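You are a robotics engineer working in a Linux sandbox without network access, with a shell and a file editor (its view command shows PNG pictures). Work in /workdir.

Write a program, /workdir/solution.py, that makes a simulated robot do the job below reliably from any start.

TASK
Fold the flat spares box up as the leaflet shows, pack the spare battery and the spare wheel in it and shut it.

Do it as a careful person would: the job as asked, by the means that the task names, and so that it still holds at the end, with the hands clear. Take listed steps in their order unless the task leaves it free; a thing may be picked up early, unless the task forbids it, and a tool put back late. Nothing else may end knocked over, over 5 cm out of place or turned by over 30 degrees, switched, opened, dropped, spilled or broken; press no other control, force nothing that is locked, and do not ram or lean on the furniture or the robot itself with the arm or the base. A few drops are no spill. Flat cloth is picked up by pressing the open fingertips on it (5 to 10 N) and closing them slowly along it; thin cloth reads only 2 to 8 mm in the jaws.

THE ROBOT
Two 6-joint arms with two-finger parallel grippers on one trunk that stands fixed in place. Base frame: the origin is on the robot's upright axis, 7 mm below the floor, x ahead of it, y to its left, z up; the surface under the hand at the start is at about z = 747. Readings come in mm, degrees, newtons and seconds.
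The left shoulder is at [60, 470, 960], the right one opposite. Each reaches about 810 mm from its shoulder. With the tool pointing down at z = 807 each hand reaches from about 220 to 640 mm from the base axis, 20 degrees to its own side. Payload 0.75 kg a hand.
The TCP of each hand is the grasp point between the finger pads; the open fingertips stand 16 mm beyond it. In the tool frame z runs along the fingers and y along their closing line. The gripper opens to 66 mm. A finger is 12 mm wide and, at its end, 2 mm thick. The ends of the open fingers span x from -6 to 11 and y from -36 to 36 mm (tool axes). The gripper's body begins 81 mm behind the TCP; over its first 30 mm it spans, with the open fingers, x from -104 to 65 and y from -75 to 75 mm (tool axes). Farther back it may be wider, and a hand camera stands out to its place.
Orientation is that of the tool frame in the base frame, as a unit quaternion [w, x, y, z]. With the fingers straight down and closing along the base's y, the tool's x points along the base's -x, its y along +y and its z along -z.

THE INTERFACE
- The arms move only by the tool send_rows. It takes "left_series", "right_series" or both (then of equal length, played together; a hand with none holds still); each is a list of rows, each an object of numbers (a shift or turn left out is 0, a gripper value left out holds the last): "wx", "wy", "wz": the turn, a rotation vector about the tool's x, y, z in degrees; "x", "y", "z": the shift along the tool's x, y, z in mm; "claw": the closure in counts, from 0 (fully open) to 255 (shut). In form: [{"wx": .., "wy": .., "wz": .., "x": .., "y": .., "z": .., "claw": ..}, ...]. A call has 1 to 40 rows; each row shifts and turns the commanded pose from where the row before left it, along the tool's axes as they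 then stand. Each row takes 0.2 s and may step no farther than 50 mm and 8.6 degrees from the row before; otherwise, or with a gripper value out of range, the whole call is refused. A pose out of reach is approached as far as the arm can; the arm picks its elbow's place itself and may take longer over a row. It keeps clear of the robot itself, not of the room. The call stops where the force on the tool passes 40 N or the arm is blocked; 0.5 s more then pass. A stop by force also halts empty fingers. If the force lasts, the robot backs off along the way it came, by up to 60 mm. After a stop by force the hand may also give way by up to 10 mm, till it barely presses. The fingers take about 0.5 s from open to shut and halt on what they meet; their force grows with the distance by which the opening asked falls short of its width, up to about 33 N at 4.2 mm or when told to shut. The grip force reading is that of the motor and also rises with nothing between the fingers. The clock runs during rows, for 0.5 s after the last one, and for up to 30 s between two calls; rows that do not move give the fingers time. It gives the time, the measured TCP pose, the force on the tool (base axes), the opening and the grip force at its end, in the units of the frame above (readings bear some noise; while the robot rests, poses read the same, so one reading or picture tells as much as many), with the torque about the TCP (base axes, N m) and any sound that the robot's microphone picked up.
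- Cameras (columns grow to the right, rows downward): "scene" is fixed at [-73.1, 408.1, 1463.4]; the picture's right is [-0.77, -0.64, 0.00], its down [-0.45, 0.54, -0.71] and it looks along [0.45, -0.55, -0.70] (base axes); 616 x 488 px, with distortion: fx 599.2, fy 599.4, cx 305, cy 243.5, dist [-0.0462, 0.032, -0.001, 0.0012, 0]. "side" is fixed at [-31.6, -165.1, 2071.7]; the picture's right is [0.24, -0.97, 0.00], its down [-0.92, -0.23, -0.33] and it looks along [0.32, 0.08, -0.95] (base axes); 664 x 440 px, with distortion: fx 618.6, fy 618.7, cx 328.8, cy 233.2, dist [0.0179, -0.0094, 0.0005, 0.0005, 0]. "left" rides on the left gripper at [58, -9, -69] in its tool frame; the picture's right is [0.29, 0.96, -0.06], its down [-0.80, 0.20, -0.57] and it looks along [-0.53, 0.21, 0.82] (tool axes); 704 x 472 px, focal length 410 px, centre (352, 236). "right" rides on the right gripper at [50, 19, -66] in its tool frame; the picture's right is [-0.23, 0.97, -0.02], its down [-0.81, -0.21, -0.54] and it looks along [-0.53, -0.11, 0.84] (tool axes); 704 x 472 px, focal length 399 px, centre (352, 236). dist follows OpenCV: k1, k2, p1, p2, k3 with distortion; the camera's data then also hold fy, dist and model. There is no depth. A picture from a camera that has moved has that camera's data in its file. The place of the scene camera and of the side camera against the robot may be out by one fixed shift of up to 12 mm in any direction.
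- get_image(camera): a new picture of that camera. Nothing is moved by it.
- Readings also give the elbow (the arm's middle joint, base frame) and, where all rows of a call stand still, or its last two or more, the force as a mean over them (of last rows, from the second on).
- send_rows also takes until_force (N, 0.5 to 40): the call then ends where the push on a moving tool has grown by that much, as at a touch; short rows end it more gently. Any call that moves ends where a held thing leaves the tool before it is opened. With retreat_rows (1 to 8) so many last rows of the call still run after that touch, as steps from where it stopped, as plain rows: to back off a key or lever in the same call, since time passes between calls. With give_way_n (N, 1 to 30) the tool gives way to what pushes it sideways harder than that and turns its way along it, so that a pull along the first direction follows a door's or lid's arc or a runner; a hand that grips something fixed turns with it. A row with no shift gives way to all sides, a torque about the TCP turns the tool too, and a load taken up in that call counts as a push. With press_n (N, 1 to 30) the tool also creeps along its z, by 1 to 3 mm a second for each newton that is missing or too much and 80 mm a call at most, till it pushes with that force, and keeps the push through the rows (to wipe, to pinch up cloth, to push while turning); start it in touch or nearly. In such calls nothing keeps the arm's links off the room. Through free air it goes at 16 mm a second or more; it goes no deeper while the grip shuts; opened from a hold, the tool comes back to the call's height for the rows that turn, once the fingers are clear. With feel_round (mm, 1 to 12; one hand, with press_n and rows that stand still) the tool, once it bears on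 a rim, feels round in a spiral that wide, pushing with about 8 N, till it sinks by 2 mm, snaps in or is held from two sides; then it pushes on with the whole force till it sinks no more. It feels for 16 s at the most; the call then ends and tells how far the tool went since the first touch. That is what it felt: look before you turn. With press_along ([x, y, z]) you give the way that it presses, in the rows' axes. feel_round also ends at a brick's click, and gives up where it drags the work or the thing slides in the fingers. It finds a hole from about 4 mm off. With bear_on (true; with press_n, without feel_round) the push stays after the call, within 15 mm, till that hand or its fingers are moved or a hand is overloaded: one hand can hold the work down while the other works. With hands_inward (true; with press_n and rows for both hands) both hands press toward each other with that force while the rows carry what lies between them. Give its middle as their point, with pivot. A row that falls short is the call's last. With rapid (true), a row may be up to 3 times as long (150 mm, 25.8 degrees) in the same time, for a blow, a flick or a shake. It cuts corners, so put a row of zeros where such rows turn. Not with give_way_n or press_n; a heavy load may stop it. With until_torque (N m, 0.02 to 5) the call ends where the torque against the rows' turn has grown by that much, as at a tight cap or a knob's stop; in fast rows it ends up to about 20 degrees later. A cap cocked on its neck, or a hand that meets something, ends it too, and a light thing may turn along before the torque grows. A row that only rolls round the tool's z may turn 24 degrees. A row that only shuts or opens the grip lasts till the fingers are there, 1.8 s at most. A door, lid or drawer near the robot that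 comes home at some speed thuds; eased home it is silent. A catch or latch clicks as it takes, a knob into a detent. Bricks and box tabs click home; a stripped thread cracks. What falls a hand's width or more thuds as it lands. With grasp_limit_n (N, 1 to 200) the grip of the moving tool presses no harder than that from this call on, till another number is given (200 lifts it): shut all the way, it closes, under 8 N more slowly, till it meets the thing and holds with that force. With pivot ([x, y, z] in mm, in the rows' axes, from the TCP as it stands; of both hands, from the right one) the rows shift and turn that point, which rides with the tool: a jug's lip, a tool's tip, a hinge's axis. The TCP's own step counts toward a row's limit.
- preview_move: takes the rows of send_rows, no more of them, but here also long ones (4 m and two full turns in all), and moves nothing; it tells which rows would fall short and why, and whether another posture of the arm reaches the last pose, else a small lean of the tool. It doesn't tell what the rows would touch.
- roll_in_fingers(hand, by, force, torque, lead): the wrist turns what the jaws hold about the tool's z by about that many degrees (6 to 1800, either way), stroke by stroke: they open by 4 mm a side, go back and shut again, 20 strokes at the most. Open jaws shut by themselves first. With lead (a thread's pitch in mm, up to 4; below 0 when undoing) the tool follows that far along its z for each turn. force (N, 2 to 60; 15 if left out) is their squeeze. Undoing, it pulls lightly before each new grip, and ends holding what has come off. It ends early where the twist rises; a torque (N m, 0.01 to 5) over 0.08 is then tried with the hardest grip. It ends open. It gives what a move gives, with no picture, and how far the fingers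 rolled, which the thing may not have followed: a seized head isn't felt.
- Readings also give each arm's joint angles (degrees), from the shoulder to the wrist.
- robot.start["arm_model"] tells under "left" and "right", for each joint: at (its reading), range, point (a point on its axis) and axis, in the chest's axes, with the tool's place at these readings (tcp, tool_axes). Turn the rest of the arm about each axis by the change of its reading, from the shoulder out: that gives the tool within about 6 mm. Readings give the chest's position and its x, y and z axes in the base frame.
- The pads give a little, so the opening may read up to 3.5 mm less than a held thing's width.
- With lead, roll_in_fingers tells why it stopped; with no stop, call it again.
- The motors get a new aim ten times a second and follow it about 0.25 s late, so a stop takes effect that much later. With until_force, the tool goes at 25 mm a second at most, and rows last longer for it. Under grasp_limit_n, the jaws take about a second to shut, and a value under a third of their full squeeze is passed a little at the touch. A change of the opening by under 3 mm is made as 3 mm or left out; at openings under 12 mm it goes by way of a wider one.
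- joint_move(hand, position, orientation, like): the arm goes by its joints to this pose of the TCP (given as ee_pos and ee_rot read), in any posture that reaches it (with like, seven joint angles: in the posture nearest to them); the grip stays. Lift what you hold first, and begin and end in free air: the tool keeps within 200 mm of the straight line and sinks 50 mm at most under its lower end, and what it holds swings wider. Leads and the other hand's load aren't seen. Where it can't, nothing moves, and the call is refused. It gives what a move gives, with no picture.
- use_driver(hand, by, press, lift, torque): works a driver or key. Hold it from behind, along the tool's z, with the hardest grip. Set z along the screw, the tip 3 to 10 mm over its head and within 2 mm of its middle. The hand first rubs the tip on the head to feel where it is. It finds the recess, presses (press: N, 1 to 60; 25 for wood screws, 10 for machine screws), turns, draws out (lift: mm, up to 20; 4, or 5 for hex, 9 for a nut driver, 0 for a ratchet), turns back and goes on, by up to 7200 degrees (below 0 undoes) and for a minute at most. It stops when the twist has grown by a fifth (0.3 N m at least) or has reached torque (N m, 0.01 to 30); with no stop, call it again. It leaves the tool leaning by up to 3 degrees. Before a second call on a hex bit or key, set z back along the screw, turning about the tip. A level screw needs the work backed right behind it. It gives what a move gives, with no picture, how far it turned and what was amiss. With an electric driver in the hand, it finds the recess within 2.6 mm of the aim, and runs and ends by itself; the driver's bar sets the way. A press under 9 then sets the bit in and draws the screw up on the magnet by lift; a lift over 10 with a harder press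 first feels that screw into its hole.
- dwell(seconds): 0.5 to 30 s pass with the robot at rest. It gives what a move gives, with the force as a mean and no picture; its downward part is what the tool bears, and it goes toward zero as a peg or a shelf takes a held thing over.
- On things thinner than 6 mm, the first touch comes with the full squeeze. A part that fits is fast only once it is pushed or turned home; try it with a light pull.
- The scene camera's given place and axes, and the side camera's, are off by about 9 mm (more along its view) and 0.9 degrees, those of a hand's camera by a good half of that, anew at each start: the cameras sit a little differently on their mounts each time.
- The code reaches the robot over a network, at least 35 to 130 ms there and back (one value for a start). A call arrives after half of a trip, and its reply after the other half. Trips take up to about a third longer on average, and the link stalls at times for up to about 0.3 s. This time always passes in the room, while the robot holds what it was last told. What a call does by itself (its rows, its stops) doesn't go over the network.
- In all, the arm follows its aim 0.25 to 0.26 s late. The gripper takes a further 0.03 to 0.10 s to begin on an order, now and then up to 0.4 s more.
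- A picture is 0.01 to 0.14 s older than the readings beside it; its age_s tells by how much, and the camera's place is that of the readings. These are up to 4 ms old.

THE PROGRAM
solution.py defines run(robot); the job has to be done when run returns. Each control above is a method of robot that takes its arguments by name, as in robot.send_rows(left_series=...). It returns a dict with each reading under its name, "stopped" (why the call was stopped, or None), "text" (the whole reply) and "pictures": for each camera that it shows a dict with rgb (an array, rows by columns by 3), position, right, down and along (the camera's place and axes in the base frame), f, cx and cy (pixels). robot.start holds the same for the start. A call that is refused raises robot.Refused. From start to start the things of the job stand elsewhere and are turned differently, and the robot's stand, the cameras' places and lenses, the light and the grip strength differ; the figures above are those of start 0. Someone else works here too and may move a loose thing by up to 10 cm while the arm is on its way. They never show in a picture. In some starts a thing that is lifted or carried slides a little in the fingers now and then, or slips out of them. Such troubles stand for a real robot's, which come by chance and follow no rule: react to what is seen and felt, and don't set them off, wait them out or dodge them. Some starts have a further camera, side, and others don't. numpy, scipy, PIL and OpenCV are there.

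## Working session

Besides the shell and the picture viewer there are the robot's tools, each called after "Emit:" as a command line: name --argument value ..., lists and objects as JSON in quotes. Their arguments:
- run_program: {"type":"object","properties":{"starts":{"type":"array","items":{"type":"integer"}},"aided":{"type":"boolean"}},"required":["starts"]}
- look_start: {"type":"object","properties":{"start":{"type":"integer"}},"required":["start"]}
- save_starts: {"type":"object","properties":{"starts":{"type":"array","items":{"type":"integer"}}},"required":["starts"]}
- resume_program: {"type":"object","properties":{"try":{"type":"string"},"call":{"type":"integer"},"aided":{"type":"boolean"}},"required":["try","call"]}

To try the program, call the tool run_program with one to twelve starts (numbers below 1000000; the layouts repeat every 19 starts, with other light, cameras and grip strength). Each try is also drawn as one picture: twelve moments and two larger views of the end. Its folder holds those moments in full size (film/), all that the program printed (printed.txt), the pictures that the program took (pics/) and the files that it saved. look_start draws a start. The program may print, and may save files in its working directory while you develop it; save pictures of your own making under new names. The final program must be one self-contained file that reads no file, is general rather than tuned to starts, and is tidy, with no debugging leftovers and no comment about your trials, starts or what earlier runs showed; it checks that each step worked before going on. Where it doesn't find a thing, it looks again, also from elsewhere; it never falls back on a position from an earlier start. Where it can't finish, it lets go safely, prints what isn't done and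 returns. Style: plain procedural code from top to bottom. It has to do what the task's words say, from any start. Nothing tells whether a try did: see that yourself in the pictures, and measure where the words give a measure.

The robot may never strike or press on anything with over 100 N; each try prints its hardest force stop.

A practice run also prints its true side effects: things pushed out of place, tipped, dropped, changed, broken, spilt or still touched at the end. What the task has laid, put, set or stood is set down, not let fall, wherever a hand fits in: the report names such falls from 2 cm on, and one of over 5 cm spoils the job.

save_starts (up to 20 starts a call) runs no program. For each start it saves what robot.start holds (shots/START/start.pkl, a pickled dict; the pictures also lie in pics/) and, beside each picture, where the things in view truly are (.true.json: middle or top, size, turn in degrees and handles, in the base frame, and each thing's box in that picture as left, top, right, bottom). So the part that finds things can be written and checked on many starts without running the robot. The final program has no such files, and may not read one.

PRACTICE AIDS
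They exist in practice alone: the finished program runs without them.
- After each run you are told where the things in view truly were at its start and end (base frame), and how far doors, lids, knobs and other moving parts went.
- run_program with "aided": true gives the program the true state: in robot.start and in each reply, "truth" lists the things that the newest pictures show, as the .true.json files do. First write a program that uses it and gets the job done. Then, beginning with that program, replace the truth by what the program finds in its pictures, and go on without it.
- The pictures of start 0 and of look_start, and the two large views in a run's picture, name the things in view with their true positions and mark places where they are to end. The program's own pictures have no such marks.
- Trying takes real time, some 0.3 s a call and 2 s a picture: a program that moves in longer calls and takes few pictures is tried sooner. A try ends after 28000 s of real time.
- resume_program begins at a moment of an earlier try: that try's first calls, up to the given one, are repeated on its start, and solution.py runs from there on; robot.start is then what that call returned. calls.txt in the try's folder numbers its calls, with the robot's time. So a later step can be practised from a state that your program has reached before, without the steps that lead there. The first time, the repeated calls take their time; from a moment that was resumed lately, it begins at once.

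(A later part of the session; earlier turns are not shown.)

```bash
cd /workdir && cat src/work.py src/dev.py src/cal.py src/prim.py
```

```text
# ---------------------------------------------------------------- the work

def leaning(hand, lean, yaw=0.0):
    """Fingers down, the tool leaning toward its own shoulder; at yaw 90 they close along x."""
    s = MIRROR[hand]
    return rx(s * lean) @ rz(s * yaw) @ DOWN


def crease_frame(name, along=0.0):
    """On a crease: x toward the parent panel, z out of its inner face."""
    parent, point, out, _ = PANELS[name]
    side = np.cross(EZ, -out)
    return panels_now()[parent] @ pose(np.c_[-out, side, EZ], point + np.abs(side) * along)


def pad_pose(hand, C, u, w, tilt, lean, gap=OPEN):
    """The tip of the outer finger at (u, w) in a crease's frame, with the tool tilted inward."""
    flip = np.sign(C[1, 1]) * MIRROR[hand]
    R = ry(tilt) @ rx(lean * flip) @ rz(90 * flip) @ DOWN
    return C @ tool_at(vec(u, 0, w), R, TIP + EY * flip * gap / 2 + EX * 5 * np.clip(-R[2, 0] * 20, -1, 1))


def slide_blank(goal):
    start = box_pose()
    grips = {}
    for hand, places in (("left", [(0, 170), (-70, 170), (-116, 130)]), ("right", [(0, -180), (60, -120), (60, -50)])):
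        R = leaning(hand, 20, 90)
        grips[hand] = next([tool_at(apply(between(start, goal, t, np.zeros(3)), (*p, CARD)), R, TIP + 5 * EX) for t in np.linspace(0, 1, 30)]
                           for p in places if reachable(hand, tool_at(apply(start, (*p, 0)), R), 3))
    for hand, path in grips.items():
        move(hand, shifted(path[0], EZ * 80), gap=0)
        move(hand, shifted(path[0], EZ * 10), step=15)
        settle(hand)
        move(hand, path[0], step=3)
        follow(hand, path[:1], push=-EZ * 8)
    play({hand: rows_for(hand, path, push=-EZ * 8) for hand, path in grips.items()})
    play({hand: rows_for(hand, line(path[-1], shifted(path[-1], EZ * 80), 15)) for hand, path in grips.items()})


def carry(hand, start, goal):
    move(hand, shifted(start, EZ * 80), gap=OPEN)
    move(hand, shifted(start, EZ * 25), step=15)
    settle(hand)
    move(hand, start, step=6)
    follow(hand, [start] * 6, 0, grasp_limit_n=15)
    print('grip', gap_now(hand), state['reply'][hand + '_grasp_force'])
    move(hand, shifted(start, EZ * 80), shifted(goal, EZ * 80), shifted(goal, EZ * 15), step=20)
    settle(hand)
    move(hand, goal, step=4)
    follow(hand, [goal] * 3, OPEN, grasp_limit_n=200)
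    move(hand, shifted(goal, EZ * 80), step=15)


# ---- development harness
import pickle, base64, traceback, zlib
np.set_printoptions(suppress=True, linewidth=200, precision=1)
LOG = []; MOVES = []
class Spy:
    def __init__(s, robot, n=0):
        s.r, s.n, s.start, s.Refused, s.truth = robot, n, robot.start, robot.Refused, {t['name']: t for t in robot.start.get('truth', [])}
    def __getattr__(s, name):
        def call(**a):
            s.n += 1
            r = getattr(s.r, name)(**a)
            if 'truth' in r: s.truth = {t['name']: t for t in r['truth']}
            if name == 'get_image':
                LOG.append(dict(n=s.n, name=a['camera'], pic=r['pictures'][a['camera']], truth=s.truth, state=snapshot()))
            if name == 'send_rows':
                MOVES.extend((h, state[h]['aim'], state[h]['want'], read_pose(r, h), np.delete(r[h + '_joint angles'], 2), r[h + '_force'], r[h + '_torque'], s.n) for h in HANDS if h + '_series' in a and len(a[h + '_series']) < 40)
            for l in r['text'].split('\n'):
                if name != 'get_image' and not l.startswith(('left_', 'right_', 'left joints', 'right joints', 'chest', 'time_s', 'truth', 'stops so far')) and name != 'preview_move': print('   #%d' % s.n, l[:170])
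            return r
        return call
def snapshot():
    return pickle.dumps({k: v for k, v in state.items() if k != 'robot' and k != 'reply'} | {'reply': {k: v for k, v in state['reply'].items() if k not in ('pictures', 'truth')}})
def mark(name):
    print('MARK', name, state['robot'].n, 't', state['reply']['time_s'])
    open('mark_%s.pkl' % name, 'wb').write(pickle.dumps((state['robot'].n, snapshot())))
TRUE = {'front wall': 'front', 'wall top': 'rim', 'inner wall': 'inner', 'back wall': 'back', 'lid': 'lid', 'lid flap': 'flap'}
for a_, b_ in (('right', 'near'), ('left', 'far')):
    TRUE.update({a_ + ' side': b_ + ' side', a_ + ' front ear': b_ + ' front ear', a_ + ' back ear': b_ + ' back ear', a_ + ' lid wing': b_ + ' wing'})
def truth_text(T):
    b = T.get('flat spares box', {})
    return 'box %s %s tilt %s ' % (b.get('centre'), (b.get('yaw', 0)) % 360 - 180, b.get('tilt')) + ', '.join('%s %.1f' % (TRUE[k[16:]], t['now']) for k, t in T.items() if k[16:] in TRUE and abs(t['now']) > 1.2)
def peek(label='', hand=None, cam=None):
    if cam: state['robot'].get_image(camera=cam)
    print('  T#%d' % state['robot'].n, label, truth_text(state['robot'].truth), *(('| miss', miss(hand), 'F', state['reply'][hand + '_force'], 'gap', gap_now(hand), state['reply'][hand + '_grasp_force']) if hand else ()))
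def run(robot):
    import sys, io
    out = sys.stdout; sys.stdout = open('out.txt', 'w')
    try:
        if RESUME:
            n, s = pickle.loads(zlib.decompress(base64.b64decode(RESUME)))
            state.update(pickle.loads(s)); state['robot'] = Spy(robot, n)
            for h in HANDS: state[h].setdefault('lead', np.zeros(3))
        else:
            begin(Spy(robot))
        main()
    except Exception:
        traceback.print_exc(file=sys.stdout)
    sys.stdout.close(); sys.stdout = out
    pickle.dump(LOG, open('log.pkl', 'wb')); pickle.dump(MOVES, open('moves.pkl', 'wb'))
def true_box():
    T = state['robot'].truth
    P, Q = [(0, 0)], [T['flat spares box']['centre'][:2]] if 'flat spares box' in T else []
    if not Q: P = []
    for k, n in (('right side', 'near side'), ('left side', 'far side'), ('front wall', 'front'), ('back wall', 'back')):
        if 'flat spares box ' + k in T: P.append(PANELS[n][1][:2]); Q.append(T['flat spares box ' + k]['pivot'][:2])
    P, Q = np.array(P, float), np.array(Q, float)
    p, q = (P - P.mean(0)) @ (1, 1j), (Q - Q.mean(0)) @ (1, 1j)
    yaw = np.degrees(np.angle((q * p.conj()).sum()))
    return vec(*(Q.mean(0) - rz(yaw)[:2, :2] @ P.mean(0)), 0, yaw)
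def sync():
    state['x'][AT['box']] = true_box() + state['bias']
def true_angle(name):
    for k, t in state['robot'].truth.items():
        if TRUE.get(k[16:]) == name: return t['now']

def view_pose(hand, target, R, distance):
    mount = state[hand]["mount"]
    return pose(R, target - R @ (mount[:3, 3] + unit(mount[:3, 2] - 0.15 * mount[:3, 1]) * distance))
def calibrate():
    S = state['robot'].start
    views = [prepare(n, S['pictures'][n]) for n in state['fixed']]
    print('blank', find_blank(views), state['x'][AT['box']])
    for h in HANDS: print('fingers', fit_fingers(prepare(h, S['pictures'][h])), state['x'][AT[h]])
    for v in views: fit_flat(v, 30, 4.5)
    for h, o in (('right', 'left'), ('left', 'right')):
        move(o, rest_pose(o)); settle(o)
        s = MIRROR[h]
        for k, (lean, pitch, yaw, dist) in enumerate(((15, 20, 0, 330), (25, 0, 80, 300), (35, 10, 0, 240), (20, -25, -150, 280), (0, 0, -80, 300))):
            target = apply(box_pose(), (0, -20 if h == 'right' else 90, 0))
            T = view_pose(h, target, rx(s * lean) @ ry(pitch) @ rz(-s * yaw) @ DOWN, dist)
            while not reachable(h, T, 5): T[:3, 3] -= 10 * s * EY
            move(h, T); m = miss(h); settle(h); print('miss', m, miss(h), state[h]['trim'].round(2).tolist())
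            v = take(h); fit_fingers(v); fit_flat(v, 45 if k < 2 else 15, 7.5 if k < 2 else 3)
        print(h, state['x'][AT[h + ' joints']].round(2).tolist(), state['x'][AT[h]].round(2).tolist())
    move('left', rest_pose('left'))
    for n in state['fixed']: fit_flat(take(n), 3, 0)
    move('right', tool_at(apply(box_pose(), (-100, -30, 120)), rz(90) @ DOWN))
    mark('cal')
def jaw(C, p, tilt, flip, gap=0, finger=0, lean=0):
    R = ry(tilt) @ rx(lean * flip) @ rz(90 * flip) @ DOWN
    return C @ tool_at(np.asarray(p, float), R, TIP + EY * finger * flip * gap / 2)
def facing(C, way): return -np.sign(C[:3, 1] @ way)
def tsync():
    sync()
    T = state['robot'].truth
    if state['x'][AT['tilt'][0]] and 'flat spares box back wall' in T:
        a = np.degrees(np.arcsin((T['flat spares box back wall']['pivot'][2] - 735.5) / 194.6)); state['x'][AT['tilt']] = -a, 0, 98 * sin(a)
    for n in CREASES:
        a = true_angle(n)
        if a is not None: state['x'][AT[n]] = a
def look():
    for c in state['fixed'][::-1][:1]: state['robot'].get_image(camera=c); tsync()
def show(l, *names):
    b = state['robot'].truth.get('flat spares box', {}); r = state['reply']
    print('#%d' % state['robot'].n, l, [true_angle(n) for n in names], true_box()[[0, 1, 3]], b.get('tilt'), *['| %s g%.0f/%.0f F%s m%s' % (h[0], gap_now(h), r[h + '_grasp_force'], np.round(r[h + '_force']).astype(int), miss(h).round().astype(int)) for h in HANDS])
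def arrive(h, T, gap, up=60, low=8):
    travel(h, shifted(T, EZ * up), gap); move(h, shifted(T, EZ * low), step=15); settle(h, .7); move(h, T, step=4)
def wait(s): state['reply'] = state['robot'].dwell(seconds=s)
def hold(h, p, n=14, lean=20, yaw=-90):
    R = box_pose()[:3, :3] @ leaning(h, lean, yaw)
    T = tool_at(apply(box_pose(), (*p, CARD)), R, TIP + 5 * EX * np.clip(-R[2, 0] * 20, -1, 1))
    arrive(h, T, 0, 80); follow(h, [T] * 2, push=-EZ * n)
def rise(h, up=80): move(h, shifted(state[h]['want'], EZ * up), step=15)
def let_go(h, up=60, gap=40):
    follow(h, [state[h]['want']] * 2, gap); rise(h, up)
def grip_wall(h, name, along, r=18, lean=0, camera=None):
    C = crease_frame(name, along); camera = -MIRROR[h] * EY if camera is None else camera
    T = jaw(C, (0, 0, r), 0, facing(C, camera), lean=lean)
    arrive(h, T, 40, 70, 38); follow(h, [T] * 3, 0)
def swing(h, point, axis, angles, **o):
    T = state[h]['want']
    return follow(h, [about(point, axis * a) @ T for a in angles], **o)
def drag(h, x, y, yaw):
    B = box_pose(); T = inv(B) @ state[h]['want']; G = pose(rz(yaw), (x, y, table_z()))
    follow(h, [between(B, G, t, np.zeros(3)) @ T for t in np.linspace(0, 1, 16)[1:]]); state['x'][AT['box']] = x, y, table_z(), yaw
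def ear_in(h, name, top=150):
    look()
    C = crease_frame(name); s = np.sign(PANELS[name][1][0])
    up = C[:3, 1] * np.sign(C[2, 1]); out = C[:3, :3] @ ry(angle(name)) @ -EX
    R = np.c_[out, np.cross(-up, out), -up]
    T = tool_at(C[:3, 3] + out * 33 + up * 10, R)
    arrive(h, T, 36, 50, 20); follow(h, [T] * 3, 0); show('grip', name)
    swing(h, C[:3, 3], C[:3, 1], np.linspace(0, top - angle(name), 20)[1:]); wait(5); show('in', name)
    swing(h, C[:3, 3], C[:3, 1], np.linspace(0, 85 - top, 8)[1:]); let_go(h, gap=30); show('off', name)
def tip(h, name, top):
    C = crease_frame(name)
    for k in range(3): swing(h, C[:3, 3], -C[:3, 1], np.linspace(0, top / 3, 5)[1:]); show('tip', name)
    wait(8); swing(h, C[:3, 3], C[:3, 1], np.linspace(0, top * .4, 5)[1:]); show('back', name)
    rise(HANDS[h == 'left'])
    swing(h, C[:3, 3], C[:3, 1], np.linspace(0, top * .6, 7)[1:]); let_go(h); show('off', name)
def fork(h, name, W, along, top, camera, push=3, lean=0, flat=0, secs=0, names=None):
    look(); th0 = angle(name); N = names or (name,)
    C = crease_frame(name, along); flip = facing(C, camera)
    if not push: C = C @ pose(p=-EZ * 8)
    d = min(21 if th0 < 40 else 14, apply(C, ry(th0) @ vec(-W, 0, 0))[2] - table_z() - 2.5)
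    def gap(f): return d * cos(f) / sin(f) + 3 / sin(f) - 0.1 * d
    def P(th, t, g): return jaw(C, ry(th) @ vec(-W, 0, -1.5) + ry(t) @ vec(0.1 * d, 0, -d), t, flip, g, 1, lean)
    f0 = max(33, th0); t0 = th0 - f0; g0 = gap(f0)
    if push: arrive(h, shifted(P(th0, t0, g0 + 14), C[:3, 0] * -7), g0 + 14)
    else: arrive(h, shifted(P(th0, t0, 2 * g0 - OPEN), C[:3, 0] * -3), OPEN, 70, 25)
    show('down d %.0f' % d, *N)
    if not push: gs = np.linspace(OPEN, g0 + 4, 4)[1:]; follow(h, [P(th0, t0, 2 * g0 - g) for g in gs], gs)
    follow(h, [P(th0, t0, g0)] * 3, 0, grasp_limit_n=9); show('shut', *N)
    for ks, n in zip(np.linspace(0, 1, 17)[1:].reshape(4, 4), (12, 16, 20, 28)):
        ts = t0 + (top - 84 - t0) * np.minimum(ks * 1.3, 1); fs = np.interp(ks, [0, 0.3, 1], [f0, f0 + 6, 84])
        follow(h, [P(f + t, t, gap(f)) for f, t in zip(fs, ts)], 0, -EZ * push, grasp_limit_n=n); show('fork %d' % (fs[-1] + ts[-1]), *N)
    if secs: wait(secs)
    swing(h, C[:3, 3], -C[:3, 1], np.linspace(0, top * .45, 7)[1:])
    follow(h, [state[h]['want']] * 2, 30, grasp_limit_n=200); move(h, state[h]['want'] @ pose(p=-EZ * 45)); show('off', *N)
def flatten(h, name, along, W, top, secs):
    C = crease_frame(name, along); R = box_pose()[:3, :3] @ leaning(h, 15, -90)
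    P = lambda th: tool_at(apply(C, ry(th) @ vec(10 - W, 0, -3)), R)
    arrive(h, P(angle(name) - 25), 0, 60)
    follow(h, [P(t) for t in np.linspace(angle(name) - 25, 135, 9)]); show('135', name)
    for t, n in ((145, 6), (152, 9), (top, 12)):
        follow(h, [P(t)] * 2, push=-EZ * n); show(str(t), name, name[:-4] + 'front ear', name[:-4] + 'back ear')
    wait(secs); show('held', name)
    follow(h, [P(t) for t in np.linspace(top, 65, 9)]); rise(h, 50); show('off', name, name[:-4] + 'front ear', name[:-4] + 'back ear')
def place(h, grip, x, y, yaw, pitch, push=8):
    B = box_pose(); state['x'][AT['box']] = x, y, table_z(), yaw; state['x'][AT['tilt']] = -pitch, 0, 98 * sin(pitch); G = box_pose()
    edge = vec(0, 98, 0)
    follow(h, [between(B, G, t, edge) @ grip for t in np.linspace(0, 1, 14)[1:]], push=-EZ * push); look(); show('placed', 'back', 'lid')
L = ('back', 'lid', 'flap', 'near wing', 'far wing', 'near back ear', 'far back ear')
```

```bash
cd /workdir && for f in 19 21 23 24 27; do echo "#### exp$f"; cat src/exp$f.py; done
```

```text
#### exp19
def jaw(C, p, tilt, flip, gap, finger, lean=0):
    R = ry(tilt) @ rx(lean * flip) @ rz(90 * flip) @ DOWN
    return C @ tool_at(np.asarray(p, float), R, TIP + EY * finger * flip * gap / 2)
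def facing(C, way): return -np.sign(C[:3, 1] @ way)
def tsync():
    sync()
    for n in CREASES:
        a = true_angle(n)
        if a is not None: state['x'][AT[n]] = a
def look(): state['robot'].get_image(camera='scene'); tsync()
def show(h, name, flip, l):
    tsync(); C = crease_frame(name); T = inv(C) @ tool_now(h); g = gap_now(h)
    b = state['robot'].truth.get('flat spares box', {})
    print('#%d' % state['robot'].n, l, 'ang', true_angle(name), 'A', apply(T, TIP - EY * flip * g / 2)[::2], 'B', apply(T, TIP + EY * flip * g / 2)[::2], 'g', g, state['reply'][h + '_grasp_force'], (np.array(state['reply'][h + '_force']) @ C[:3, :3]).round(), true_box()[[0, 1, 3]], b.get('tilt'))
def arrive(h, T, gap, up=60, low=8):
    move(h, shifted(T, EZ * up), gap=gap); move(h, shifted(T, EZ * low), step=15); settle(h, .7); move(h, T, step=3)
def pinch_ear(h, side):
    name = side + ' back ear'; look()
    out = box_pose()[:3, :3] @ PANELS[side + ' side'][2]
    C = crease_frame(name, -5 * PANELS[side + ' side'][2][0]); flip = facing(C, out)
    P = lambda t, g: jaw(C, (6.5, 0, 1.5), t, flip, g, -1)
    arrive(h, P(-2.6, 66), 66); follow(h, [P(-2.6, 66)], push=-EZ * 10); show(h, name, flip, 'down')
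    follow(h, [P(-2.6, 64)] + [P(-2.6, 62)] * 4, 50, -EZ * 10, grasp_limit_n=6); show(h, name, flip, 'shut')
    for ts in np.linspace(0, 52, 15).reshape(3, 5):
        follow(h, [P(t, 60.5) for t in ts], 50, -EZ * 10); show(h, name, flip, 'tilt %d' % ts[-1])
    follow(h, [P(52, 66)] * 2, 66, grasp_limit_n=200)
    move(h, shifted(P(52, 66), EZ * 15), shifted(P(0, 66), EZ * 60), step=12); show(h, name, flip, 'off')
def tilt_by_ear(h, side):
    name = side + ' side'; look()
    e = angle(side + ' back ear')
    C = crease_frame(name, -93 - 28 * cos(e)); flip = facing(C, -EY)
    P = lambda t, z=0: jaw(C @ pose(ry(t)), (-24.6, 0, 3.5 + z), 0, flip, 0, 0)
    arrive(h, P(0), 60); show(h, name, flip, 'down')
    follow(h, [P(0)] * 5, 0, grasp_limit_n=22); show(h, name, flip, 'shut')
    for ts in np.linspace(0, 56, 17)[1:].reshape(4, 4):
        follow(h, [P(t) for t in ts], 0, -EZ * 3); show(h, name, flip, 'tilt %d ear %s' % (ts[-1], true_angle(side + ' back ear')))
    follow(h, [P(t) for t in (50, 44, 38, 32)], 0); show(h, name, flip, 'back')
    follow(h, [P(32, 2), P(32, 5), P(32, 8)], 56, grasp_limit_n=200)
    move(h, P(32, 40), P(0, 70), step=12); show(h, name, flip, 'off ear %s' % true_angle(side + ' back ear'))
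def fork(h, name, W, along, top=48, t0=-8):
    look(); th0 = angle(name)
    C = crease_frame(name, along); flip = facing(C, -EY)
    d = min(21, W * sin(th0) - 1)
    def gap(f): return d * cos(f) / sin(f) + 3 / sin(f) - 0.1 * d
    def P(th, t, g, out=0): return jaw(C, ry(th) @ vec(-W, 0, -1.5) + ry(t) @ vec(0.1 * d - out, 0, -d), t, flip, g, 1)
    f0 = th0 - t0; g0 = gap(f0)
    arrive(h, P(th0, t0, g0 + 14, 7), g0 + 14); show(h, name, flip, 'down d %.0f' % d)
    follow(h, [P(th0, t0, g0)] * 3, 0, grasp_limit_n=9); show(h, name, flip, 'shut')
    for ks, n in zip(np.linspace(0, 1, 17)[1:].reshape(4, 4), (9, 12, 20, 28)):
        ts = t0 + (top - t0) * np.minimum(ks * 1.3, 1); fs = np.interp(ks, [0, 0.3, 1], [f0, f0 + 6, 84])
        follow(h, [P(f + t, t, gap(f)) for f, t in zip(fs, ts)], 0, -EZ * 3, grasp_limit_n=n); show(h, name, flip, 'fork %d' % (fs[-1] + ts[-1]))
    follow(h, [P(t + 88, t, 3) for t in np.arange(top, -1, -8)], 0); show(h, name, flip, 'back')
    follow(h, [P(88, 0, 3)] * 2, 40, grasp_limit_n=200); move(h, shifted(state[h]['want'], EZ * 50)); show(h, name, flip, 'off')
def overfold(h, name, W, along, top=52, D=14, last=8):
    look(); th0 = angle(name)
    C = crease_frame(name, along); flip = facing(C, -EY)
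    a = min(W - 5, 58 - W * cos(th0))
    P = lambda t, g: jaw(C, (a, 0, 1.5 + 1.5 * sin(t)), t, flip, g, -1)
    def gap(th, t): return a * cos(t) + W * cos(th - t) + 1.5 - 0.1 * (W * sin(th - t) - a * sin(t))
    arrive(h, P(0, 66), 66, 70); follow(h, [P(0, 66)], push=-EZ * D); show(h, name, flip, 'down a %.0f' % a)
    follow(h, [P(0, gap(th0, 0))] * 2, gap(th0, 0), -EZ * D); show(h, name, flip, 'near')
    for ks in np.linspace(0, 1, 13)[1:].reshape(4, 3):
        ths, ts = th0 + (top + 83 - th0) * ks, top * ks
        follow(h, [P(t, gap(th, t)) for th, t in zip(ths, ts)], gap(ths, ts) - 3, -EZ * D); show(h, name, flip, 'tilt %d' % ths[-1])
    for g in (22, 16, last):
        follow(h, [P(top, g + 3), P(top, g)], max(g - 6, 0), -EZ * D); show(h, name, flip, 'close %d' % g)
    follow(h, [P(top, g) for g in (20, 35, 50, 66, 66)], (20, 35, 50, 66, 66), -EZ * D * .7); show(h, name, flip, 'open')
    move(h, shifted(P(top, 66), EZ * 20), shifted(P(0, 66), EZ * 70), step=15); show(h, name, flip, 'off')
def main():
    h = 'right'
    for side in ('near', 'far'):
        fork(h, side + ' side', 48, 0); overfold(h, side + ' side', 48, 0)
    peek('end', cam='scene'); mark('sides')
#### exp21
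def jaw(C, p, tilt, flip, gap=0, finger=0, lean=0):
    R = ry(tilt) @ rx(lean * flip) @ rz(90 * flip) @ DOWN
    return C @ tool_at(np.asarray(p, float), R, TIP + EY * finger * flip * gap / 2)
def facing(C, way): return -np.sign(C[:3, 1] @ way)
def tsync():
    sync()
    for n in CREASES:
        a = true_angle(n)
        if a is not None: state['x'][AT[n]] = a
def look():
    for c in state['fixed'][::-1][:1]: state['robot'].get_image(camera=c); tsync()
def show(l, *names):
    b = state['robot'].truth.get('flat spares box', {}); r = state['reply']
    print('#%d' % state['robot'].n, l, [true_angle(n) for n in names], true_box()[[0, 1, 3]], b.get('tilt'), *['| %s g%.0f/%.0f F%s m%s' % (h[0], gap_now(h), r[h + '_grasp_force'], np.round(r[h + '_force']).astype(int), miss(h).round().astype(int)) for h in HANDS])
def arrive(h, T, gap, up=60, low=8):
    travel(h, shifted(T, EZ * up), gap); move(h, shifted(T, EZ * low), step=15); settle(h, .7); move(h, T, step=4)
def wait(s): state['reply'] = state['robot'].dwell(seconds=s)
def hold(h, p, n=14, lean=20, yaw=-90):
    R = box_pose()[:3, :3] @ leaning(h, lean, yaw)
    T = tool_at(apply(box_pose(), (*p, CARD)), R, TIP + 5 * EX * np.clip(-R[2, 0] * 20, -1, 1))
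    arrive(h, T, 0, 80); follow(h, [T] * 2, push=-EZ * n)
def rise(h, up=80): move(h, shifted(state[h]['want'], EZ * up), step=15)
def let_go(h, up=60, gap=40):
    follow(h, [state[h]['want']] * 2, gap); rise(h, up)
def grip_wall(h, name, along, r=18, lean=0, camera=None):
    C = crease_frame(name, along); camera = -MIRROR[h] * EY if camera is None else camera
    T = jaw(C, (0, 0, r), 0, facing(C, camera), lean=lean)
    arrive(h, T, 40, 70, 38); follow(h, [T] * 3, 0)
def swing(h, point, axis, angles, **o):
    T = state[h]['want']
    return follow(h, [about(point, axis * a) @ T for a in angles], **o)
def drag(h, x, y, yaw):
    B = box_pose(); T = inv(B) @ state[h]['want']; G = pose(rz(yaw), (x, y, table_z()))
    follow(h, [between(B, G, t, np.zeros(3)) @ T for t in np.linspace(0, 1, 16)[1:]]); state['x'][AT['box']] = x, y, table_z(), yaw
def ear_in(h, name, top=140):
    look()
    C = crease_frame(name); s = np.sign(PANELS[name][1][0])
    up = C[:3, 1] * np.sign(C[2, 1]); out = C[:3, :3] @ ry(angle(name)) @ -EX
    R = np.c_[out, np.cross(-up, out), -up]
    T = tool_at(C[:3, 3] + out * 31 + up * 1, R)
    arrive(h, T, 36, 60, 28); follow(h, [T] * 3, 0); show('grip', name)
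    swing(h, C[:3, 3], C[:3, 1], np.linspace(0, top - angle(name), 20)[1:]); wait(5); show('in', name)
    swing(h, C[:3, 3], C[:3, 1], np.linspace(0, 85 - top, 8)[1:]); let_go(h, gap=30); show('off', name)
def tip(h, name, top):
    C = crease_frame(name)
    for k in range(3): swing(h, C[:3, 3], -C[:3, 1], np.linspace(0, top / 3, 5)[1:]); show('tip', name)
    wait(8); swing(h, C[:3, 3], C[:3, 1], np.linspace(0, top * .4, 5)[1:]); show('back', name)
    rise(HANDS[h == 'left'])
    swing(h, C[:3, 3], C[:3, 1], np.linspace(0, top * .6, 7)[1:]); let_go(h); show('off', name)
def roll_front(h='left'):
    look(); C = crease_frame('front'); flip = facing(C, -EX); th0 = angle('front'); N = ('front', 'rim', 'inner', 'near side', 'far side', 'near front ear', 'far front ear')
    P = lambda p, t, g=0: jaw(C, p, t, flip, g, -1)
    arrive(h, P((-125, 0, 5), -40), 0, 60)
    move(h, P(ry(th0) @ vec(-96, 0, -14), -40), step=8); show('under', *N)
    for ths in np.linspace(th0, 90, 13)[1:].reshape(2, 6):
        gs = np.interp(ths, [35, 80], [0, 58])
        follow(h, [P(ry(th) @ vec(-90, 0, np.interp(th, [th0, 50], [-14, -3])), np.interp(th, [th0, 90], [-40, -25]), g) for th, g in zip(ths, gs)], gs); show('up %d' % ths[-1], *N)
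    for ss in np.linspace(0, 96, 19)[1:].reshape(6, 3):
        follow(h, [P(vec(np.interp(s, [30, 70], [0, -9]), 0, 48) + ry(s) @ vec(-3, 0, 42), -25, 58) for s in ss]); show('over %d' % ss[-1], *N)
    for s, t, x in ((110, -25, -8), (125, -25, -6), (140, -18, -4), (155, -10, -3), (168, -4, -2), (178, 0, -1)):
        p = vec(6.7 + x, 0, 48) + ry(s) @ vec(-1.5, 0, 35); g = (p[0] + 1.5 - x) / cos(t)
        move(h, P(p, t, g), gap=g, step=5, push=C[:3, :3] @ ry(s) @ EX * 8 * (0, 0, 1)); show('down %d' % s, *N)
    follow(h, [state[h]['want']] * 4, 0); show('squeeze', *N)
    state['robot'].get_image(camera='left')
    let_go(h); show('off', *N)
    state['robot'].get_image(camera='left')
def main():
    if FROM == 'sides':
        state['robot'].get_image(camera='scene'); T = dict(state['robot'].truth)
        for name, x in (('spare wheel', 330), ('spare battery', 440)):
            t = T[name]
            R = rz((t['yaw'] + 90) % 180 - 90 if 'batt' in name else 0) @ DOWN
            carry('left', tool_at(vec(*t['centre'][:2], table_z() + 4), R), tool_at(vec(x, 280, table_z() + 4), DOWN))
        look(); grip_wall('right', 'near side', -40); drag('right', 345, 10, 0); let_go('right'); look()
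        hold('right', (0, -60), 10)
        ear_in('left', 'near front ear'); ear_in('left', 'far front ear'); rise('right')
        look(); mark('ears')
    if FROM in ('sides', 'ears'):
        grip_wall('right', 'near side', -65, lean=10); hold('left', (0, 115), 12, 30, 90); tip('right', 'front', 28)
        look(); mark('tipped')
    hold('right', (0, -50), 18); roll_front(); rise('right'); peek('end', cam='scene'); mark('front')
#### exp23
def jaw(C, p, tilt, flip, gap=0, finger=0, lean=0):
    R = ry(tilt) @ rx(lean * flip) @ rz(90 * flip) @ DOWN
    return C @ tool_at(np.asarray(p, float), R, TIP + EY * finger * flip * gap / 2)
def facing(C, way): return -np.sign(C[:3, 1] @ way)
def tsync():
    sync()
    for n in CREASES:
        a = true_angle(n)
        if a is not None: state['x'][AT[n]] = a
def look():
    for c in state['fixed'][::-1][:1]: state['robot'].get_image(camera=c); tsync()
def show(l, *names):
    b = state['robot'].truth.get('flat spares box', {}); r = state['reply']
    print('#%d' % state['robot'].n, l, [true_angle(n) for n in names], true_box()[[0, 1, 3]], b.get('tilt'), *['| %s g%.0f/%.0f F%s m%s' % (h[0], gap_now(h), r[h + '_grasp_force'], np.round(r[h + '_force']).astype(int), miss(h).round().astype(int)) for h in HANDS])
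def arrive(h, T, gap, up=60, low=8):
    travel(h, shifted(T, EZ * up), gap); move(h, shifted(T, EZ * low), step=15); settle(h, .7); move(h, T, step=4)
def wait(s): state['reply'] = state['robot'].dwell(seconds=s)
def hold(h, p, n=14, lean=20, yaw=-90):
    R = box_pose()[:3, :3] @ leaning(h, lean, yaw)
    T = tool_at(apply(box_pose(), (*p, CARD)), R, TIP + 5 * EX * np.clip(-R[2, 0] * 20, -1, 1))
    arrive(h, T, 0, 80); follow(h, [T] * 2, push=-EZ * n)
def rise(h, up=80): move(h, shifted(state[h]['want'], EZ * up), step=15)
def let_go(h, up=60, gap=40):
    follow(h, [state[h]['want']] * 2, gap); rise(h, up)
def grip_wall(h, name, along, r=18, lean=0, camera=None):
    C = crease_frame(name, along); camera = -MIRROR[h] * EY if camera is None else camera
    T = jaw(C, (0, 0, r), 0, facing(C, camera), lean=lean)
    arrive(h, T, 40, 70, 38); follow(h, [T] * 3, 0)
def swing(h, point, axis, angles, **o):
    T = state[h]['want']
    return follow(h, [about(point, axis * a) @ T for a in angles], **o)
def drag(h, x, y, yaw):
    B = box_pose(); T = inv(B) @ state[h]['want']; G = pose(rz(yaw), (x, y, table_z()))
    follow(h, [between(B, G, t, np.zeros(3)) @ T for t in np.linspace(0, 1, 16)[1:]]); state['x'][AT['box']] = x, y, table_z(), yaw
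def ear_in(h, name, top=140):
    look()
    C = crease_frame(name); s = np.sign(PANELS[name][1][0])
    up = C[:3, 1] * np.sign(C[2, 1]); out = C[:3, :3] @ ry(angle(name)) @ -EX
    R = np.c_[out, np.cross(-up, out), -up]
    T = tool_at(C[:3, 3] + out * 31 + up * 1, R)
    arrive(h, T, 36, 60, 28); follow(h, [T] * 3, 0); show('grip', name)
    swing(h, C[:3, 3], C[:3, 1], np.linspace(0, top - angle(name), 20)[1:]); wait(5); show('in', name)
    swing(h, C[:3, 3], C[:3, 1], np.linspace(0, 85 - top, 8)[1:]); let_go(h, gap=30); show('off', name)
def tip(h, name, top):
    C = crease_frame(name)
    for k in range(3): swing(h, C[:3, 3], -C[:3, 1], np.linspace(0, top / 3, 5)[1:]); show('tip', name)
    wait(8); swing(h, C[:3, 3], C[:3, 1], np.linspace(0, top * .4, 5)[1:]); show('back', name)
    rise(HANDS[h == 'left'])
    swing(h, C[:3, 3], C[:3, 1], np.linspace(0, top * .6, 7)[1:]); let_go(h); show('off', name)
def fork(h, name, W, along, top, camera, push=3, names=None):
    look(); th0 = angle(name); N = names or (name,)
    C = crease_frame(name, along); flip = facing(C, camera)
    d = min(21, apply(C, ry(th0) @ vec(-W, 0, 0))[2] - table_z() - 2.5)
    def gap(f): return d * cos(f) / sin(f) + 3 / sin(f) - 0.1 * d
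    def P(th, t, g, out=0): return jaw(C, ry(th) @ vec(-W, 0, -1.5) + ry(t) @ vec(0.1 * d - out, 0, -d), t, flip, g, 1)
    f0 = 33; t0 = th0 - f0; g0 = gap(f0)
    arrive(h, shifted(P(th0, t0, g0 + 24), C[:3, 0] * (-14, -14, 0)), g0 + 24); show('down d %.0f' % d, *N)
    follow(h, [P(th0, t0, g0)] * 3, 0, grasp_limit_n=9); show('shut', *N)
    for ks, n in zip(np.linspace(0, 1, 17)[1:].reshape(4, 4), (12, 16, 20, 28)):
        ts = t0 + (top - 84 - t0) * np.minimum(ks * 1.3, 1); fs = np.interp(ks, [0, 0.3, 1], [f0, f0 + 6, 84])
        follow(h, [P(f + t, t, gap(f)) for f, t in zip(fs, ts)], 0, -EZ * push, grasp_limit_n=n); show('fork %d' % (fs[-1] + ts[-1]), *N)
def spot(f, r, i, d=40, off=3, y=0): return ry(f) @ (-48 * EX + ry(r) @ (-6.7 * EX + ry(i) @ vec(-d, y, -off)))
def lift_front(h, along):
    C = crease_frame('front', along); flip = facing(C, -EX)
    P = lambda f, phi: jaw(C, spot(f, 5, phi - f - 5, 25, 0), phi - 88, flip)
    for a in ((30, 118), (50, 120), (70, 120), (88, 120)): move(h, P(*a), step=6); show('lift %s' % (a,), *N)
    wait(3)
    move(h, P(70, 112), P(52, 98), step=8); show('back', *N)
    follow(h, [state[h]['want']] * 2, 30, grasp_limit_n=200); move(h, state[h]['want'] @ pose(p=-EZ * 40)); show('off', *N)
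N = ('front', 'rim', 'inner', 'near side', 'far side', 'near front ear', 'far front ear')
def roll_front(h='left'):
    look(); C = crease_frame('front'); flip = facing(C, -EX)
    P = lambda p, t, g=0: jaw(C, p, t, flip, g, -1)
    a0 = vec(angle('front'), angle('rim'), angle('inner'))
    arrive(h, P(spot(*a0) - 15 * EX, -25, 56), 56, 35); show('behind', *N)
    move(h, P(spot(*a0), -25, 56), step=8)
    for a, g in (((70, 6, 60), 56), ((88, 12, 78), 50), ((89, 30, 80), 49)):
        move(h, P(spot(*a), -25, g), gap=g, step=7); show('to %s' % (a,), *N)
    for a, t in (((89, 45, 82), -20), ((89, 58, 84), -12), ((89, 65, 90), -4)):
        p = spot(*a, 40, 1.5); g = (p[0] + 2) / cos(t)
        move(h, P(p, t, g), gap=0, step=5, push=-EZ * 5, grasp_limit_n=8); show('to %s' % (a,), *N)
    follow(h, [jaw(C, (3.3, 0, 9), 0, flip)] * 4, 0, grasp_limit_n=25); show('squeeze', *N)
    wait(3); show('wait', *N)
def seat():
    look(); C = crease_frame('front'); flip = facing(C, -EX)
    move('left', about(apply(C, (3, 0, 12)), box_pose()[:3, 1] * 15) @ state['left']['want'], step=6, grasp_limit_n=8); show('light', *N)
    rise('right', 90)
    R = box_pose()[:3, :3] @ ry(-15) @ leaning('right', 25, -90)
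    T = tool_at(apply(box_pose(), (-72, 96.6 - 5, 54)), R)
    arrive('right', T, 0, 30); show('there', *N)
    for n in (10, 18, 26): follow('right', [T] * 5, 0, -EZ * n); show('press %d' % n, *N)
    wait(4); show('wait', *N)
    follow('left', [state['left']['want']] * 8, 0, grasp_limit_n=20); show('squeeze', *N)
    wait(4); show('wait', *N)
    follow('left', [state['left']['want']] * 2, 50, grasp_limit_n=200); show('open', *N)
    wait(4); show('wait', *N)
    rise('right', 40); show('off', *N)
    state['robot'].get_image(camera='left')
def flatten(h, name, along, W, top, secs):
    C = crease_frame(name, along); R = box_pose()[:3, :3] @ leaning(h, 15, -90)
    P = lambda th: tool_at(apply(C, ry(th) @ vec(10 - W, 0, -3)), R)
    arrive(h, P(angle(name) - 25), 0, 60)
    follow(h, [P(t) for t in np.linspace(angle(name) - 25, 135, 9)]); show('135', name)
    for t, n in ((145, 6), (152, 9), (top, 12)):
        follow(h, [P(t)] * 2, push=-EZ * n); show(str(t), name, name[:-4] + 'front ear', name[:-4] + 'back ear')
    wait(secs); show('held', name)
    follow(h, [P(t) for t in np.linspace(top, 65, 9)]); rise(h, 50); show('off', name, name[:-4] + 'front ear', name[:-4] + 'back ear')
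def main():
    h = 'left'; look(); C = crease_frame('front'); flip = facing(C, -EX)
    follow(h, [state[h]['want']] * 2, 27)
    move(h, jaw(C, (11, 0, 3), 0, flip), step=4); show('deep', *N)
    follow(h, [jaw(C, (3.3, 0, 4), 0, flip)] * 4, 0); show('squeeze', *N); print([k for k in state['reply']], state['reply'].get('sound'))
    for k in range(4):
        if gap_now(h) > 10: wait(4); show('wait', *N)
    let_go(h, 70, 30); show('off', *N); mark('caught')
    T = tool_at(apply(C, (5, 0, 52)), box_pose()[:3, :3] @ leaning(h, 5, 0))
    arrive(h, T, 0, 25)
    for n in (10, 18, 26, 32): follow(h, [T] * 8, 0, -EZ * n); show('press %d' % n, *N)
    wait(8); show('wait', *N)
    rise(h, 40); show('off', *N); wait(20); show('wait', *N)
    rise('right'); mark('front')
#### exp24
def jaw(C, p, tilt, flip, gap=0, finger=0, lean=0):
    R = ry(tilt) @ rx(lean * flip) @ rz(90 * flip) @ DOWN
    return C @ tool_at(np.asarray(p, float), R, TIP + EY * finger * flip * gap / 2)
def facing(C, way): return -np.sign(C[:3, 1] @ way)
def tsync():
    sync()
    for n in CREASES:
        a = true_angle(n)
        if a is not None: state['x'][AT[n]] = a
def look():
    for c in state['fixed'][::-1][:1]: state['robot'].get_image(camera=c); tsync()
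def show(l, *names):
    b = state['robot'].truth.get('flat spares box', {}); r = state['reply']
    print('#%d' % state['robot'].n, l, [true_angle(n) for n in names], true_box()[[0, 1, 3]], b.get('tilt'), *['| %s g%.0f/%.0f F%s m%s' % (h[0], gap_now(h), r[h + '_grasp_force'], np.round(r[h + '_force']).astype(int), miss(h).round().astype(int)) for h in HANDS])
def arrive(h, T, gap, up=60, low=8):
    travel(h, shifted(T, EZ * up), gap); move(h, shifted(T, EZ * low), step=15); settle(h, .7); move(h, T, step=4)
def wait(s): state['reply'] = state['robot'].dwell(seconds=s)
def hold(h, p, n=14, lean=20, yaw=-90):
    R = box_pose()[:3, :3] @ leaning(h, lean, yaw)
    T = tool_at(apply(box_pose(), (*p, CARD)), R, TIP + 5 * EX * np.clip(-R[2, 0] * 20, -1, 1))
    arrive(h, T, 0, 80); follow(h, [T] * 2, push=-EZ * n)
def rise(h, up=80): move(h, shifted(state[h]['want'], EZ * up), step=15)
def let_go(h, up=60, gap=40):
    follow(h, [state[h]['want']] * 2, gap); rise(h, up)
def grip_wall(h, name, along, r=18, lean=0, camera=None):
    C = crease_frame(name, along); camera = -MIRROR[h] * EY if camera is None else camera
    T = jaw(C, (0, 0, r), 0, facing(C, camera), lean=lean)
    arrive(h, T, 40, 70, 38); follow(h, [T] * 3, 0)
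def swing(h, point, axis, angles, **o):
    T = state[h]['want']
    return follow(h, [about(point, axis * a) @ T for a in angles], **o)
def drag(h, x, y, yaw):
    B = box_pose(); T = inv(B) @ state[h]['want']; G = pose(rz(yaw), (x, y, table_z()))
    follow(h, [between(B, G, t, np.zeros(3)) @ T for t in np.linspace(0, 1, 16)[1:]]); state['x'][AT['box']] = x, y, table_z(), yaw
def ear_in(h, name, top=150):
    look()
    C = crease_frame(name); s = np.sign(PANELS[name][1][0])
    up = C[:3, 1] * np.sign(C[2, 1]); out = C[:3, :3] @ ry(angle(name)) @ -EX
    R = np.c_[out, np.cross(-up, out), -up]
    T = tool_at(C[:3, 3] + out * 33 + up * 10, R)
    arrive(h, T, 36, 50, 20); follow(h, [T] * 3, 0); show('grip', name)
    swing(h, C[:3, 3], C[:3, 1], np.linspace(0, top - angle(name), 20)[1:]); wait(5); show('in', name)
    swing(h, C[:3, 3], C[:3, 1], np.linspace(0, 85 - top, 8)[1:]); let_go(h, gap=30); show('off', name)
def tip(h, name, top):
    C = crease_frame(name)
    for k in range(3): swing(h, C[:3, 3], -C[:3, 1], np.linspace(0, top / 3, 5)[1:]); show('tip', name)
    wait(8); swing(h, C[:3, 3], C[:3, 1], np.linspace(0, top * .4, 5)[1:]); show('back', name)
    rise(HANDS[h == 'left'])
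    swing(h, C[:3, 3], C[:3, 1], np.linspace(0, top * .6, 7)[1:]); let_go(h); show('off', name)
def fork(h, name, W, along, top, camera, push=3, names=None):
    look(); th0 = angle(name); N = names or (name,)
    C = crease_frame(name, along); flip = facing(C, camera)
    d = min(21, apply(C, ry(th0) @ vec(-W, 0, 0))[2] - table_z() - 2.5)
    def gap(f): return d * cos(f) / sin(f) + 3 / sin(f) - 0.1 * d
    def P(th, t, g, out=0): return jaw(C, ry(th) @ vec(-W, 0, -1.5) + ry(t) @ vec(0.1 * d - out, 0, -d), t, flip, g, 1)
    f0 = 33; t0 = th0 - f0; g0 = gap(f0)
    arrive(h, shifted(P(th0, t0, g0 + 24), C[:3, 0] * (-14, -14, 0)), g0 + 24); show('down d %.0f' % d, *N)
    follow(h, [P(th0, t0, g0)] * 3, 0, grasp_limit_n=9); show('shut', *N)
    for ks, n in zip(np.linspace(0, 1, 17)[1:].reshape(4, 4), (12, 16, 20, 28)):
        ts = t0 + (top - 84 - t0) * np.minimum(ks * 1.3, 1); fs = np.interp(ks, [0, 0.3, 1], [f0, f0 + 6, 84])
        follow(h, [P(f + t, t, gap(f)) for f, t in zip(fs, ts)], 0, -EZ * push, grasp_limit_n=n); show('fork %d' % (fs[-1] + ts[-1]), *N)
def spot(f, r, i, d=40, off=3, y=0): return ry(f) @ (-48 * EX + ry(r) @ (-6.7 * EX + ry(i) @ vec(-d, y, -off)))
def lift_front(h, along):
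    C = crease_frame('front', along); flip = facing(C, -EX)
    P = lambda f, phi: jaw(C, spot(f, 5, phi - f - 5, 25, 0), phi - 88, flip)
    for a in ((30, 118), (50, 120), (70, 120), (88, 120)): move(h, P(*a), step=6); show('lift %s' % (a,), *N)
    wait(3)
    move(h, P(70, 112), P(52, 98), step=8); show('back', *N)
    follow(h, [state[h]['want']] * 2, 30, grasp_limit_n=200); move(h, state[h]['want'] @ pose(p=-EZ * 40)); show('off', *N)
N = ('front', 'rim', 'inner', 'near side', 'far side', 'near front ear', 'far front ear')
def roll_front(h='left'):
    look(); C = crease_frame('front'); flip = facing(C, -EX)
    P = lambda p, t, g=0: jaw(C, p, t, flip, g, -1)
    a0 = vec(angle('front'), angle('rim'), angle('inner'))
    arrive(h, P(spot(*a0) - 15 * EX, -25, 56), 56, 35); show('behind', *N)
    move(h, P(spot(*a0), -25, 56), step=8)
    for a, g in (((70, 6, 60), 56), ((88, 12, 78), 50), ((89, 30, 80), 49)):
        move(h, P(spot(*a), -25, g), gap=g, step=7); show('to %s' % (a,), *N)
    for a, t in (((89, 45, 82), -20), ((89, 58, 84), -12), ((89, 65, 90), -4)):
        p = spot(*a, 40, 1.5); g = (p[0] + 2) / cos(t)
        move(h, P(p, t, g), gap=0, step=5, push=-EZ * 5, grasp_limit_n=8); show('to %s' % (a,), *N)
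    follow(h, [jaw(C, (3.3, 0, 9), 0, flip)] * 4, 0, grasp_limit_n=25); show('squeeze', *N)
    wait(3); show('wait', *N)
def seat():
    look(); C = crease_frame('front'); flip = facing(C, -EX)
    move('left', about(apply(C, (3, 0, 12)), box_pose()[:3, 1] * 15) @ state['left']['want'], step=6, grasp_limit_n=8); show('light', *N)
    rise('right', 90)
    R = box_pose()[:3, :3] @ ry(-15) @ leaning('right', 25, -90)
    T = tool_at(apply(box_pose(), (-72, 96.6 - 5, 54)), R)
    arrive('right', T, 0, 30); show('there', *N)
    for n in (10, 18, 26): follow('right', [T] * 5, 0, -EZ * n); show('press %d' % n, *N)
    wait(4); show('wait', *N)
    follow('left', [state['left']['want']] * 8, 0, grasp_limit_n=20); show('squeeze', *N)
    wait(4); show('wait', *N)
    follow('left', [state['left']['want']] * 2, 50, grasp_limit_n=200); show('open', *N)
    wait(4); show('wait', *N)
    rise('right', 40); show('off', *N)
    state['robot'].get_image(camera='left')
def flatten(h, name, along, W, top, secs):
    C = crease_frame(name, along); R = box_pose()[:3, :3] @ leaning(h, 15, -90)
    P = lambda th: tool_at(apply(C, ry(th) @ vec(10 - W, 0, -3)), R)
    arrive(h, P(angle(name) - 25), 0, 60)
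    follow(h, [P(t) for t in np.linspace(angle(name) - 25, 135, 9)]); show('135', name)
    for t, n in ((145, 6), (152, 9), (top, 12)):
        follow(h, [P(t)] * 2, push=-EZ * n); show(str(t), name, name[:-4] + 'front ear', name[:-4] + 'back ear')
    wait(secs); show('held', name)
    follow(h, [P(t) for t in np.linspace(top, 65, 9)]); rise(h, 50); show('off', name, name[:-4] + 'front ear', name[:-4] + 'back ear')
def main():
    if FROM == 'front':
        look(); grip_wall('left', 'front', 0, 18, camera=-EX); follow('left', [state['left']['want']], 0, -EZ * 8)
        ear_in('right', 'near back ear'); ear_in('right', 'far back ear')
        travel('right', tool_at(vec(345, -150, 920), DOWN))
        look(); drag('left', 345, 130, 0); look(); show('moved'); mark('backears')
    if FROM in ('front', 'backears'):
        C = crease_frame('front'); swing('left', C[:3, 3], -C[:3, 1], np.linspace(0, 11, 6)[1:], push=-EZ * 8); show('lifted', 'back', 'lid')
        state['lift'] = about(C[:3, 3], -C[:3, 1] * 10); B = state['lift'] @ box_pose()
        state['x'][AT['tilt']] = -10, 0, B[2, 3] - table_z()
        fork('right', 'near wing', 39.6, -10, 110, -EY, 0); off_fork('right', 'near wing', 39.6, -10, 110, -EY)
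        fork('right', 'far wing', 39.6, -10, 110, -EY, 0); off_fork('right', 'far wing', 39.6, -10, 110, -EY)
        fork('right', 'flap', 39.4, 0, 112, -EX, 0, ('flap', 'lid', 'back')); wait(4); off_fork('right', 'flap', 39.4, 0, 112, -EX)
        swing('left', C[:3, 3], C[:3, 1], np.linspace(0, 11, 6)[1:]); state['x'][AT['tilt']] = 0; let_go('left'); look(); mark('forked')
    hold('left', (0, -165), 14, 25)
    for n in ('near wing', 'far wing'): flatten('right', n, -25, 39.6, 160, 5)
    rise('left'); peek('end', cam='scene'); mark('wings')
def off_fork(h, name, W, along, top, camera):
    C = crease_frame(name, along)
    swing(h, C[:3, 3], -C[:3, 1], np.linspace(0, top * .45, 7)[1:])
    follow(h, [state[h]['want']] * 2, 30, grasp_limit_n=200); move(h, state[h]['want'] @ pose(p=-EZ * 45)); show('off', name)
#### exp27
def place(h, grip, x, y, yaw, pitch, push=8):
    B = box_pose(); state['x'][AT['box']] = x, y, table_z(), yaw; state['x'][AT['tilt']] = -pitch, 0, 98 * sin(pitch); G = box_pose()
    edge = vec(0, 98, 0)
    follow(h, [between(B, G, t, edge) @ grip for t in np.linspace(0, 1, 14)[1:]], push=-EZ * push); look(); show('placed', 'back', 'lid')
L = ('back', 'lid', 'flap', 'near wing', 'far wing', 'near back ear', 'far back ear')
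def main():
    if FROM == 'backears':
        grip = inv(box_pose()) @ state['left']['want']
        place('left', grip, 320, 10, 0, 25, 3)
        fork('right', 'far wing', 39.6, -10, 130, -EY, 0, 18, names=('far wing', 'lid', 'back'))
        place('left', grip, 360, 10, 0, 25, 3)
        fork('right', 'near wing', 39.6, -10, 130, -EY, 0, 15, names=('near wing', 'lid', 'back'))
        fork('right', 'flap', 39.4, 0, 120, -EX, 0, secs=5, names=('flap', 'lid', 'back'))
        place('left', grip, 360, 100, 0, 0, 3); let_go('left'); look(); mark('forked')
    hold('left', (0, -160), 14, 22)
    for n in ('near wing', 'far wing'): flatten('right', n, 15, 39.6, 157, 6)
    rise('left'); peek('end', cam='scene'); look(); mark('wings')
```

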